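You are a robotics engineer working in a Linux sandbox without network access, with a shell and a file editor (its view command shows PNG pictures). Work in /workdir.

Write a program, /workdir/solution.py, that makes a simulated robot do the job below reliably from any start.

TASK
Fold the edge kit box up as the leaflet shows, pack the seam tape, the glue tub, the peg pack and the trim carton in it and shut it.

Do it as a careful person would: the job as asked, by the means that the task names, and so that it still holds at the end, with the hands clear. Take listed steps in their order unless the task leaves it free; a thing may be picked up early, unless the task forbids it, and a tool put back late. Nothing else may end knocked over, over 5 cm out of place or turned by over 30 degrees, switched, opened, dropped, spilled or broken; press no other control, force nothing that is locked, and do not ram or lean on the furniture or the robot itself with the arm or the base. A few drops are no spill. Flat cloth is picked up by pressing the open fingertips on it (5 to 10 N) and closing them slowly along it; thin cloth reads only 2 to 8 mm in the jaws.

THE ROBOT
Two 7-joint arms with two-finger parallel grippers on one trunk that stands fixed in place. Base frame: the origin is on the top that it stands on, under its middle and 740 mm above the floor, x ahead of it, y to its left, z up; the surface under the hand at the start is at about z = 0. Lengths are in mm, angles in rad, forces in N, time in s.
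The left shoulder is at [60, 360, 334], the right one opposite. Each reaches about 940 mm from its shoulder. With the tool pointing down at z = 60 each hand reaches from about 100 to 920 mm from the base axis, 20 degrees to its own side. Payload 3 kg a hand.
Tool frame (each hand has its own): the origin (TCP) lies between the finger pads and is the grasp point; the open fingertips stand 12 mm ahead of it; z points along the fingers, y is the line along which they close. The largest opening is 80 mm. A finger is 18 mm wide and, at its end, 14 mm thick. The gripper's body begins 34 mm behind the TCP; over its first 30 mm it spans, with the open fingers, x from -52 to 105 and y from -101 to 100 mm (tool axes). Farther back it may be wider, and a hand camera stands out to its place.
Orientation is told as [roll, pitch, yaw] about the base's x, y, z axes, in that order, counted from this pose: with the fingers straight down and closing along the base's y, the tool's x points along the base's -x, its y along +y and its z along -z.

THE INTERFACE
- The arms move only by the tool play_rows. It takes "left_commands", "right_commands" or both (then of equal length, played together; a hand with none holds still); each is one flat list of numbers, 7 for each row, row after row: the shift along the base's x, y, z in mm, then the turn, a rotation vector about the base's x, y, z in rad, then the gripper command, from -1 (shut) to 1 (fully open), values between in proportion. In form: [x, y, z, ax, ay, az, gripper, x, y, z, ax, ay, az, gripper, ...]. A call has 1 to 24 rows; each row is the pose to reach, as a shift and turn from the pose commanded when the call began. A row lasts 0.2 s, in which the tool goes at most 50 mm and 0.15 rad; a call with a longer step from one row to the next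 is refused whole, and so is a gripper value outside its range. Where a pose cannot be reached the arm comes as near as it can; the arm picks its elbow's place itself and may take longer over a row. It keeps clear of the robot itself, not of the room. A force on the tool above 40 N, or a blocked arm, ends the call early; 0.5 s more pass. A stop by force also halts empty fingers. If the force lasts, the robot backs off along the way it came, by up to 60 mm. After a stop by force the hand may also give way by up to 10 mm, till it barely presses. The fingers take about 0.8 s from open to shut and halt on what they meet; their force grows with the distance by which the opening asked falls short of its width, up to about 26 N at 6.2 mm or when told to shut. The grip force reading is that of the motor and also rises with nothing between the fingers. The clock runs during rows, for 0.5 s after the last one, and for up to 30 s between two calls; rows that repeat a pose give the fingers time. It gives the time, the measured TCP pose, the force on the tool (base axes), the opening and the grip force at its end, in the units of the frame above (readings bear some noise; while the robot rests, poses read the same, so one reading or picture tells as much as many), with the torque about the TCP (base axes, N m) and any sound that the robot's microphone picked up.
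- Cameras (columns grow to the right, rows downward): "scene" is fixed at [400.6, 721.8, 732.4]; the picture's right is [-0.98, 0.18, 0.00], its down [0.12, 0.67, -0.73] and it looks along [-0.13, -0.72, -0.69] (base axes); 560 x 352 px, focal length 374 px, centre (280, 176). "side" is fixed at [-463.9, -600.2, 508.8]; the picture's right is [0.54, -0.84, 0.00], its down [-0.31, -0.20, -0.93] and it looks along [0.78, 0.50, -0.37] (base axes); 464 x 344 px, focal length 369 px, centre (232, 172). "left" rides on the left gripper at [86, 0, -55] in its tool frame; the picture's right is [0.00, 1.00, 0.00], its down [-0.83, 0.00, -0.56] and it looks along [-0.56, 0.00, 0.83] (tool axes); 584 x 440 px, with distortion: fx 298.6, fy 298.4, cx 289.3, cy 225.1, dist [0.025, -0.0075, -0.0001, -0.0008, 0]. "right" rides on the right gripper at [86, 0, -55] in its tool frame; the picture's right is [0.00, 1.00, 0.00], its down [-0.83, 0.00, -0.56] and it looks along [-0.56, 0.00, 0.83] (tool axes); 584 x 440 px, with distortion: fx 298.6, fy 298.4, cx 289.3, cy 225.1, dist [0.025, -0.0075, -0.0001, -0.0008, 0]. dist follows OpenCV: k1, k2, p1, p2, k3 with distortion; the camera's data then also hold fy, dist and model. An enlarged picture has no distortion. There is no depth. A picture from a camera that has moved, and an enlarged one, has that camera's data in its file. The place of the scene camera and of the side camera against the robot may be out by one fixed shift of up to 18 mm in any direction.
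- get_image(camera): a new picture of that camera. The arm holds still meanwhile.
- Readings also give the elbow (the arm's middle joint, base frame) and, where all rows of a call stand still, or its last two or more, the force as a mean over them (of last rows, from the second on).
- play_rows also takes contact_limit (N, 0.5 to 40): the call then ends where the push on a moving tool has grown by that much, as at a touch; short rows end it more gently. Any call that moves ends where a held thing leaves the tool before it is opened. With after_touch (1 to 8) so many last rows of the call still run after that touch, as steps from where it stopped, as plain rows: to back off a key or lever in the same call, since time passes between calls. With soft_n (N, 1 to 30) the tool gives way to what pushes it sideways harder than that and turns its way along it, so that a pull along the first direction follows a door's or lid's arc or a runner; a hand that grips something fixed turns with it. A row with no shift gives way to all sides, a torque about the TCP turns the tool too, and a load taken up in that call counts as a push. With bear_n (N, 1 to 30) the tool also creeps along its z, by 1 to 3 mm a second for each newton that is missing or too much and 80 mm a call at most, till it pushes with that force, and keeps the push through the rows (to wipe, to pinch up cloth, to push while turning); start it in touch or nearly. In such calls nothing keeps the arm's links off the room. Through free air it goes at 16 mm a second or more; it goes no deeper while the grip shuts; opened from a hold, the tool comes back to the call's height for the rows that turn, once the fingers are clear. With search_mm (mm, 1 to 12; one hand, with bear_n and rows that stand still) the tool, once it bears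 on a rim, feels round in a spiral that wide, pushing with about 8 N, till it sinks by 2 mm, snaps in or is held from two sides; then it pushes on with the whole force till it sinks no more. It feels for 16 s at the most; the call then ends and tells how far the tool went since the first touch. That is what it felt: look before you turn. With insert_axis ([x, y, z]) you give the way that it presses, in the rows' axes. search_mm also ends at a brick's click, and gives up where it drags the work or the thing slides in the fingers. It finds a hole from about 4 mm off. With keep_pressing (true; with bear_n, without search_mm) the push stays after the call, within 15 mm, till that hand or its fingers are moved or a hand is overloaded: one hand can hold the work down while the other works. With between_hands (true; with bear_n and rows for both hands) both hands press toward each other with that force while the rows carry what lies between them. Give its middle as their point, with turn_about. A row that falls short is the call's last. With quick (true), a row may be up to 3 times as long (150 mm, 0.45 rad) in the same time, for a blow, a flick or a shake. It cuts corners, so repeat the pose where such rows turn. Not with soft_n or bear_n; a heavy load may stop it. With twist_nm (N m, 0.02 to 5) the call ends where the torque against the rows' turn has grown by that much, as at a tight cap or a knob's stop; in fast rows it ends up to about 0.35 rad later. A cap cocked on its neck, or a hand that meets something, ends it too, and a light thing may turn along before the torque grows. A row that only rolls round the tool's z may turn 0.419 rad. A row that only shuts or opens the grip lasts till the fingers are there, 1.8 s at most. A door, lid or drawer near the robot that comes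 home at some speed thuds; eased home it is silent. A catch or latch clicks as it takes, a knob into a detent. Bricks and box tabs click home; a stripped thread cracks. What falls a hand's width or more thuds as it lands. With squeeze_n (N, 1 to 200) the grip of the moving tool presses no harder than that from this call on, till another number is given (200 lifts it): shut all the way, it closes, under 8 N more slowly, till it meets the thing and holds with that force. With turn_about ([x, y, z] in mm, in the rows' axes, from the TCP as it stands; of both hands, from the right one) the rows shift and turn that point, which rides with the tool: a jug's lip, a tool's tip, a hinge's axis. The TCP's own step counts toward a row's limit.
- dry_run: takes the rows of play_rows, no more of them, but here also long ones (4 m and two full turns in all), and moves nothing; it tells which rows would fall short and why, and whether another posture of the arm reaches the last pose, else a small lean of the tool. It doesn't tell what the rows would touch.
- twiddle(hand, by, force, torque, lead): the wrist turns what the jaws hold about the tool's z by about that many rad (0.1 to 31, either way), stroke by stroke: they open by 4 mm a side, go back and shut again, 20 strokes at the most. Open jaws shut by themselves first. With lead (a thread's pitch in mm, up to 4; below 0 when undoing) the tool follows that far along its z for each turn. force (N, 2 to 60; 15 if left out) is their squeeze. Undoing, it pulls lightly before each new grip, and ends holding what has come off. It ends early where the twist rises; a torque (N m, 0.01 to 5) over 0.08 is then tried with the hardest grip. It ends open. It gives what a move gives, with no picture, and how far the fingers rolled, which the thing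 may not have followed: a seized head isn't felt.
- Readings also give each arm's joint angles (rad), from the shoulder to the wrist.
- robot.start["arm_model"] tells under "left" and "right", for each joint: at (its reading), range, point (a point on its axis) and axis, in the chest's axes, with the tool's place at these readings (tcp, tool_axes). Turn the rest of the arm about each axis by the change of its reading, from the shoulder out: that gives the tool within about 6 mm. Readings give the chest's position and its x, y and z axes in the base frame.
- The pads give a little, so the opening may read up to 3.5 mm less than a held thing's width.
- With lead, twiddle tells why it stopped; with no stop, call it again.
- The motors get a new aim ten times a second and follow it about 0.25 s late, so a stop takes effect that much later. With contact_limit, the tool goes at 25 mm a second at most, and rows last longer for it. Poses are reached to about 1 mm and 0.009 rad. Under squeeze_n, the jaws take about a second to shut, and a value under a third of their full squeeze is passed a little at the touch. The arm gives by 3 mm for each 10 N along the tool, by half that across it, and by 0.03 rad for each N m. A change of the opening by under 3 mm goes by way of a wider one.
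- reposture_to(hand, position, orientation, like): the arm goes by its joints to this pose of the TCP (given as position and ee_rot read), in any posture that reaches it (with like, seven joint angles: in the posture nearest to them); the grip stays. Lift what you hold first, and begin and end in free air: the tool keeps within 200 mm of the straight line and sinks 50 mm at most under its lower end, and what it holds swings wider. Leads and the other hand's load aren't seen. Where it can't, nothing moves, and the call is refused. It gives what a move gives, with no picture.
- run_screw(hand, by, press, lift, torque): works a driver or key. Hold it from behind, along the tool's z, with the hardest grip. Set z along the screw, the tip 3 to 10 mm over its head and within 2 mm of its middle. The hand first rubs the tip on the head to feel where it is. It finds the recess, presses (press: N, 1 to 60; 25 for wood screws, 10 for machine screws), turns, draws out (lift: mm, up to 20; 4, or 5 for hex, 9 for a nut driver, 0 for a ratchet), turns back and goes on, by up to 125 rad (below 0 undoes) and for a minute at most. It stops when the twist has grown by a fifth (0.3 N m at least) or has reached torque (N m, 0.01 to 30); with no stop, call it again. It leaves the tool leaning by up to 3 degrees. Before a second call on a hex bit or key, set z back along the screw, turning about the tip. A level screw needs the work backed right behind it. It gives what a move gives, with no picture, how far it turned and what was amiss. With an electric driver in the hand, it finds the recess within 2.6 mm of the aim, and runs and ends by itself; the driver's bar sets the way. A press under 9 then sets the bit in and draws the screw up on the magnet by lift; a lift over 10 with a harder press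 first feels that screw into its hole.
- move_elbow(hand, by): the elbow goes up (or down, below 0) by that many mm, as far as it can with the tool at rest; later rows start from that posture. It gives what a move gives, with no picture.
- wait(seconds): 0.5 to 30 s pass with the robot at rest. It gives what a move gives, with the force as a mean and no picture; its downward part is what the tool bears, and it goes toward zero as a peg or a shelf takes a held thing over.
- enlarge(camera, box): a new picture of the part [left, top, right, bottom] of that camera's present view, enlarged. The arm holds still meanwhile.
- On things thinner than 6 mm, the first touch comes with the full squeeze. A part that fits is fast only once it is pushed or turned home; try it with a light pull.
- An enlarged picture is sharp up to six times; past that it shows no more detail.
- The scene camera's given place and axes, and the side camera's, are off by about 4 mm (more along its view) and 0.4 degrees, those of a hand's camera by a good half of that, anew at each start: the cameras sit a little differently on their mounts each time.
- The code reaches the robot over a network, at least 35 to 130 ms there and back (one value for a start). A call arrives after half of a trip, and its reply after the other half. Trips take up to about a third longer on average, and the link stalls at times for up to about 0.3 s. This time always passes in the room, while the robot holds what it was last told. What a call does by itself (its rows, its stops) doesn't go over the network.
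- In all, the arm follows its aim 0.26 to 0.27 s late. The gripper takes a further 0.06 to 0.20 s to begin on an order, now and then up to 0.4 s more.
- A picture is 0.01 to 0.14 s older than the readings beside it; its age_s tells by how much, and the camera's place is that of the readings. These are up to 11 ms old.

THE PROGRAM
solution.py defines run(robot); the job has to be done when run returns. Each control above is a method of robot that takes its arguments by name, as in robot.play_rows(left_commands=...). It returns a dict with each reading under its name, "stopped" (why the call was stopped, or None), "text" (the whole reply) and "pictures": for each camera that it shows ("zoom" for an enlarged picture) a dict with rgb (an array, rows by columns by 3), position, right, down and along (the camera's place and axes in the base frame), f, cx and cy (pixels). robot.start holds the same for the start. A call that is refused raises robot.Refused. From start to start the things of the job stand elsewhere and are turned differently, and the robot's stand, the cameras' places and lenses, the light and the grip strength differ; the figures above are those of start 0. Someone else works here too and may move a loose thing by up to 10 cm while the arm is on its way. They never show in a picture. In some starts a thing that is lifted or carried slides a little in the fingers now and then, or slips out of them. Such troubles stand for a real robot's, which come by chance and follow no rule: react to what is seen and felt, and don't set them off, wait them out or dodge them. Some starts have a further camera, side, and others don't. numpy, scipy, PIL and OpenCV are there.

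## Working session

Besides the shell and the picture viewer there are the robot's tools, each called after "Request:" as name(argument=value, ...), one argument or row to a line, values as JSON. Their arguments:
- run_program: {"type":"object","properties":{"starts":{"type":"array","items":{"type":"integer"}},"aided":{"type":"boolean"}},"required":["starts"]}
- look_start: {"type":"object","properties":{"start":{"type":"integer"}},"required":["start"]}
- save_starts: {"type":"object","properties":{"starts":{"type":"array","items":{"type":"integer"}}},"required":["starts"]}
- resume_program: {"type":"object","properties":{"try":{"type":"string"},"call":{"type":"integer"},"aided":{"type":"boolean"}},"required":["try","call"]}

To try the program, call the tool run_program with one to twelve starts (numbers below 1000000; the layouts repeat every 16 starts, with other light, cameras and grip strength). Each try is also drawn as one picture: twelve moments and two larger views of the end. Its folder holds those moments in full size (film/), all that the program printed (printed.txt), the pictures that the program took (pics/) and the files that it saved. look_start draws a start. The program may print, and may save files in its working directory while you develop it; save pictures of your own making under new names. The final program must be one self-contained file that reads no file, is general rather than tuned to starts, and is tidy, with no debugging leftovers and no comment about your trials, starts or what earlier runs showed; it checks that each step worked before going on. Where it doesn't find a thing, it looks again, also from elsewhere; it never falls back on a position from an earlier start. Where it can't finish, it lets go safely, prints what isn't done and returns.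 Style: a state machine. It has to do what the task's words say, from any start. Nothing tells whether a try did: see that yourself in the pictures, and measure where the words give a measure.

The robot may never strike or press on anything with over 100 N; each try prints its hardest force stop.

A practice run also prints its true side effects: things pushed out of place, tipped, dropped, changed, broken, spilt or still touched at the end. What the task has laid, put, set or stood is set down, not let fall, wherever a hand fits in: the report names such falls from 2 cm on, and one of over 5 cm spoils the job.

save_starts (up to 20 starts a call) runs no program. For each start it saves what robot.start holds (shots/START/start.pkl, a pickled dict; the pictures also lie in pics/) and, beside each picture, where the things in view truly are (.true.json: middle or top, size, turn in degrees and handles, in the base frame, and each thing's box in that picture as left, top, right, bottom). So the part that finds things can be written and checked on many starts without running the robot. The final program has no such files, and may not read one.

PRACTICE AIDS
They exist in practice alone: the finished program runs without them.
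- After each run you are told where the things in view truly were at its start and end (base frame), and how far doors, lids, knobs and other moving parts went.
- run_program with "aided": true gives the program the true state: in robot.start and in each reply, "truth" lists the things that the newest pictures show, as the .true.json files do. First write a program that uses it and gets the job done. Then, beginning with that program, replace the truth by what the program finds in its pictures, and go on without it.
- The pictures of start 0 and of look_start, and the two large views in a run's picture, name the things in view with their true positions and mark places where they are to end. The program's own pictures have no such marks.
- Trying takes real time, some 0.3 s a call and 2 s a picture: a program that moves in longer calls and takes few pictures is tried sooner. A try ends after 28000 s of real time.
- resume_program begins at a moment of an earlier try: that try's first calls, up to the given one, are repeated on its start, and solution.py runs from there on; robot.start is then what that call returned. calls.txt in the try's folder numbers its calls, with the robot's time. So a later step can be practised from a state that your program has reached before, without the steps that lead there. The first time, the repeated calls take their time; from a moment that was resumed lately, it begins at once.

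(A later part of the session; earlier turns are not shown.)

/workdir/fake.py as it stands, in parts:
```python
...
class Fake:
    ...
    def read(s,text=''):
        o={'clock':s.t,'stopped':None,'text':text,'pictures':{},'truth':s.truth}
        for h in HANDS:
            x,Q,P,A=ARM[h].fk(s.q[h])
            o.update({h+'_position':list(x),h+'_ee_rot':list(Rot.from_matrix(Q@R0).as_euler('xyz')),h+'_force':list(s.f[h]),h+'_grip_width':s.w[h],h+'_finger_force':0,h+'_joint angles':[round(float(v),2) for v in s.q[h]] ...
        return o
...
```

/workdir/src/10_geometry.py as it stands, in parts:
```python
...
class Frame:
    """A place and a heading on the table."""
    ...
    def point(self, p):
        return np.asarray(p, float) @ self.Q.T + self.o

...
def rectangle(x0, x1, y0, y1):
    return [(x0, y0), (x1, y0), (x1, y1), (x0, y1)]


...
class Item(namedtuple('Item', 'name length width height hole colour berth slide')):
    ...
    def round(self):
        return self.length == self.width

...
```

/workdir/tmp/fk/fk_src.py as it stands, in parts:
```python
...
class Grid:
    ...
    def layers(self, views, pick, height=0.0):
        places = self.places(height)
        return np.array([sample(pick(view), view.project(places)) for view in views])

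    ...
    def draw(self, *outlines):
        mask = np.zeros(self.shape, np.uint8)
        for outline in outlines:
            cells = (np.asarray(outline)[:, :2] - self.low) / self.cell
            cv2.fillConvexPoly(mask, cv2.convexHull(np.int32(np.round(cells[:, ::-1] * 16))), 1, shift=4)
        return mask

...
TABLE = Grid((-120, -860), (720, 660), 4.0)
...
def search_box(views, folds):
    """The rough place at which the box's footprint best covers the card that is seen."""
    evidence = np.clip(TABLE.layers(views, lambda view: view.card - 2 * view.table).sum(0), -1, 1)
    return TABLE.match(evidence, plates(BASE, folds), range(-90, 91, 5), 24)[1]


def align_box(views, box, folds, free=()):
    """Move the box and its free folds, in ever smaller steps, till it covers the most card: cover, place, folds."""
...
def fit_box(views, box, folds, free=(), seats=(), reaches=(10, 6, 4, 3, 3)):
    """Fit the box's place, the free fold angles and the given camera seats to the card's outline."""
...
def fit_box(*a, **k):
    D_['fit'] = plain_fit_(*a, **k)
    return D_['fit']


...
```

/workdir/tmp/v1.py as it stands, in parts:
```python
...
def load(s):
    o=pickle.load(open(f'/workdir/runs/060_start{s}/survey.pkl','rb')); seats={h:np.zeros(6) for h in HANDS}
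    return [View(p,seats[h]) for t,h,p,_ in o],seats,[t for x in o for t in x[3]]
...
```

```bash
cd /workdir && sed -n 1,25p tmp/v1.py | cut -c1-200; cat > tmp/v10.py <<'E'
exec(open('/workdir/tmp/v1.py').read().split("if __name__")[0])
from PIL import Image
ims=[]
for s in (0,2,5,7,10,14,15):
    V,seats,tr=load(s)
    fit=fit_box(V,*align_box(V,search_box(V,{}),{})[1:],seats=list(seats.values()))
    T={t['name']:t for t in tr}
    import glob,json
    for f in glob.glob(f'/workdir/shots/{s}/pics/*.true.json'):
        d=json.load(open(f))
        for x in d if isinstance(d,list) else d['things']: T[x['name']]=x
    bolt=[t for n,t in T.items() if 'bolt' in n][0]
    foot=TABLE.draw(Frame(*bolt['centre'][:2],bolt['yaw']).point([(*p,0) for p in rectangle(-bolt['size'][0]/2,bolt['size'][0]/2,-bolt['size'][1]/2,bolt['size'][1]/2)]))
    L=TABLE.layers(V,lambda v:v.table)>0.5
    S=TABLE.layers(V,lambda v:np.ascontiguousarray(v.hsv[...,1]))
    Vv=TABLE.layers(V,lambda v:np.ascontiguousarray(v.hsv[...,2]))
    inner=cv2.erode(foot,np.ones((3,3),np.uint8))>0
    print(s,bolt['centre'],bolt['size'],bolt['yaw'],'bad cells',(L.any(0)&inner).sum(),'of',inner.sum(),'per view',(L&inner).sum((1,2)))
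    print('   sat on bolt',np.percentile(S[L&inner],[10,50,90,99]).round(2) if (L&inner).any() else '', 'table',np.percentile(S[L&~inner],[1,5,10,50,90]).round(2),'val',np.percentile(Vv[L&inner],[10,50,90]).round(2) if (L&inner).any() else '',np.percentile(Vv[L&~inner],[10,50,90]).round(2))
    im=np.zeros((*TABLE.shape,3),np.uint8); im[...,1]=L.any(0)*200; im[...,0]=foot*255
    ims.append(im[::-1,::-1][:, 150:])
Image.fromarray(np.vstack([np.hstack(ims[i:i+3]) for i in(0,3)])).resize((1100,670)).save('/workdir/tmp/v.png')
E
python3 tmp/v10.py
```

```text
import pickle,time,sys
exec(open('/workdir/src/10_geometry.py').read()); exec(open('/workdir/src/20_vision.py').read())
np.set_printoptions(precision=2,suppress=True,linewidth=200)
def truth_box(tr):
    C={'right side':(111,0),'left side':(-111,0),'front wall':(0,-106),'back wall':(0,106),'lid':(0,207),'wall top':(0,-134),'lid flap':(0,303.4),'':(0,0)}
    a=[];w=[]
    for x in {t['name']:t for t in tr}.values():
        if x['name'].startswith('edge kit box') and x['name'][13:] in C: a.append(C[x['name'][13:]]); w.append(x['centre'][:2])
    a=np.array(a,float); w=np.array(w,float); a0=a-a.mean(0); w0=w-w.mean(0)
    yaw=math.degrees(math.atan2((a0[:,0]*w0[:,1]-a0[:,1]*w0[:,0]).sum(),(a0*w0).sum())); return Frame(*(w.mean(0)-turn_z(yaw)[:2,:2]@a.mean(0)),yaw)
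def load(s):
    o=pickle.load(open(f'/workdir/runs/060_start{s}/survey.pkl','rb')); seats={h:np.zeros(6) for h in HANDS}
    return [View(p,seats[h]) for t,h,p,_ in o],seats,[t for x in o for t in x[3]]
if __name__=='__main__':
  E={}
  for s in(0,1,2,5,7,10,14,15):
    t=time.time(); V,seats,tr=load(s); T=truth_box(tr)
    B=search_box(V,{}); t1=time.time()-t
    f=fit_box(V,B,{},seats=list(seats.values()))
    print(s,'coarse',T.local(B.o)[:2],round(B.yaw-T.yaw,1),'fine',T.local(f.box.o)[:2],round(f.box.yaw-T.yaw,2),f.matched,round(f.share,2),*seats.values(),round(t1,1),round(time.time()-t,1))
    pts,ways=rims(f.box,{})
    for v in V:
        i,n,uv,_=v.edges(f.box,{},3); r=((uv-v.project(pts[i]))*n).sum(1)
        out=np.cross(ways[i],[0,0,1]); k=((v.project(pts[i]+out)-v.project(pts[i]))*n).sum(1)
        for a,b,c in zip(i,r,k): E.setdefault((list(PANELS)[RIM_PANEL[a]],tuple(np.round(RIM_WAY[a][:2],2).tolist())),[]).append((b,abs(c)))
0 [464.0, -480.0, 20.0] [130.0, 480.0, 40.0] -89.0 bad cells 588 of 3741 per view [  0  32   0  61   0  43 539   0]
   sat on bolt [0.53 0.76 0.84 0.92] table [0.19 0.24 0.27 0.36 0.47] val [0.09 0.13 0.19] [0.28 0.42 0.55]
2 [464.0, -480.0, 20.0] [130.0, 480.0, 40.0] -89.0 bad cells 473 of 3741 per view [  0  28   0  29   0 117 456   0]
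   sat on bolt [0.45 0.65 0.83 0.91] table [0.21 0.28 0.3  0.35 0.41] val [0.09 0.15 0.22] [0.4  0.53 0.63]
5 [464.0, -380.0, 20.0] [130.0, 480.0, 40.0] -89.0 bad cells 304 of 3741 per view [ 27   0 106   7   0  63 277   0]
   sat on bolt [0.42 0.64 0.76 0.87] table [0.22 0.25 0.27 0.36 0.45] val [0.1  0.14 0.25] [0.31 0.45 0.57]
7 [464.0, -380.0, 20.0] [130.0, 480.0, 40.0] -89.0 bad cells 280 of 3741 per view [ 25   0  76   6   0  60 253   0]
   sat on bolt [0.4  0.72 0.83 0.88] table [0.22 0.28 0.3  0.35 0.42] val [0.1  0.12 0.27] [0.34 0.47 0.61]
10 [414.0, -430.0, 20.0] [130.0, 480.0, 40.0] -89.0 bad cells 516 of 3744 per view [  0  11 176   9   0 153 515   0]
   sat on bolt [0.36 0.74 0.87 0.91] table [0.22 0.27 0.29 0.35 0.45] val [0.1  0.13 0.28] [0.3  0.47 0.57]
14 [464.0, -380.0, 20.0] [130.0, 480.0, 40.0] -89.0 bad cells 314 of 3741 per view [ 35   0  94   5   0  79 278   0]
   sat on bolt [0.36 0.66 0.8  0.86] table [0.21 0.28 0.29 0.35 0.4 ] val [0.1  0.12 0.22] [0.31 0.41 0.49]
15 [464.0, -480.0, 20.0] [130.0, 480.0, 40.0] -89.0 bad cells 426 of 3741 per view [  0  18   0  53   0 111 382   0]
   sat on bolt [0.5  0.84 0.9  0.93] table [0.2  0.26 0.28 0.35 0.44] val [0.08 0.1  0.15] [0.28 0.41 0.53]
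```

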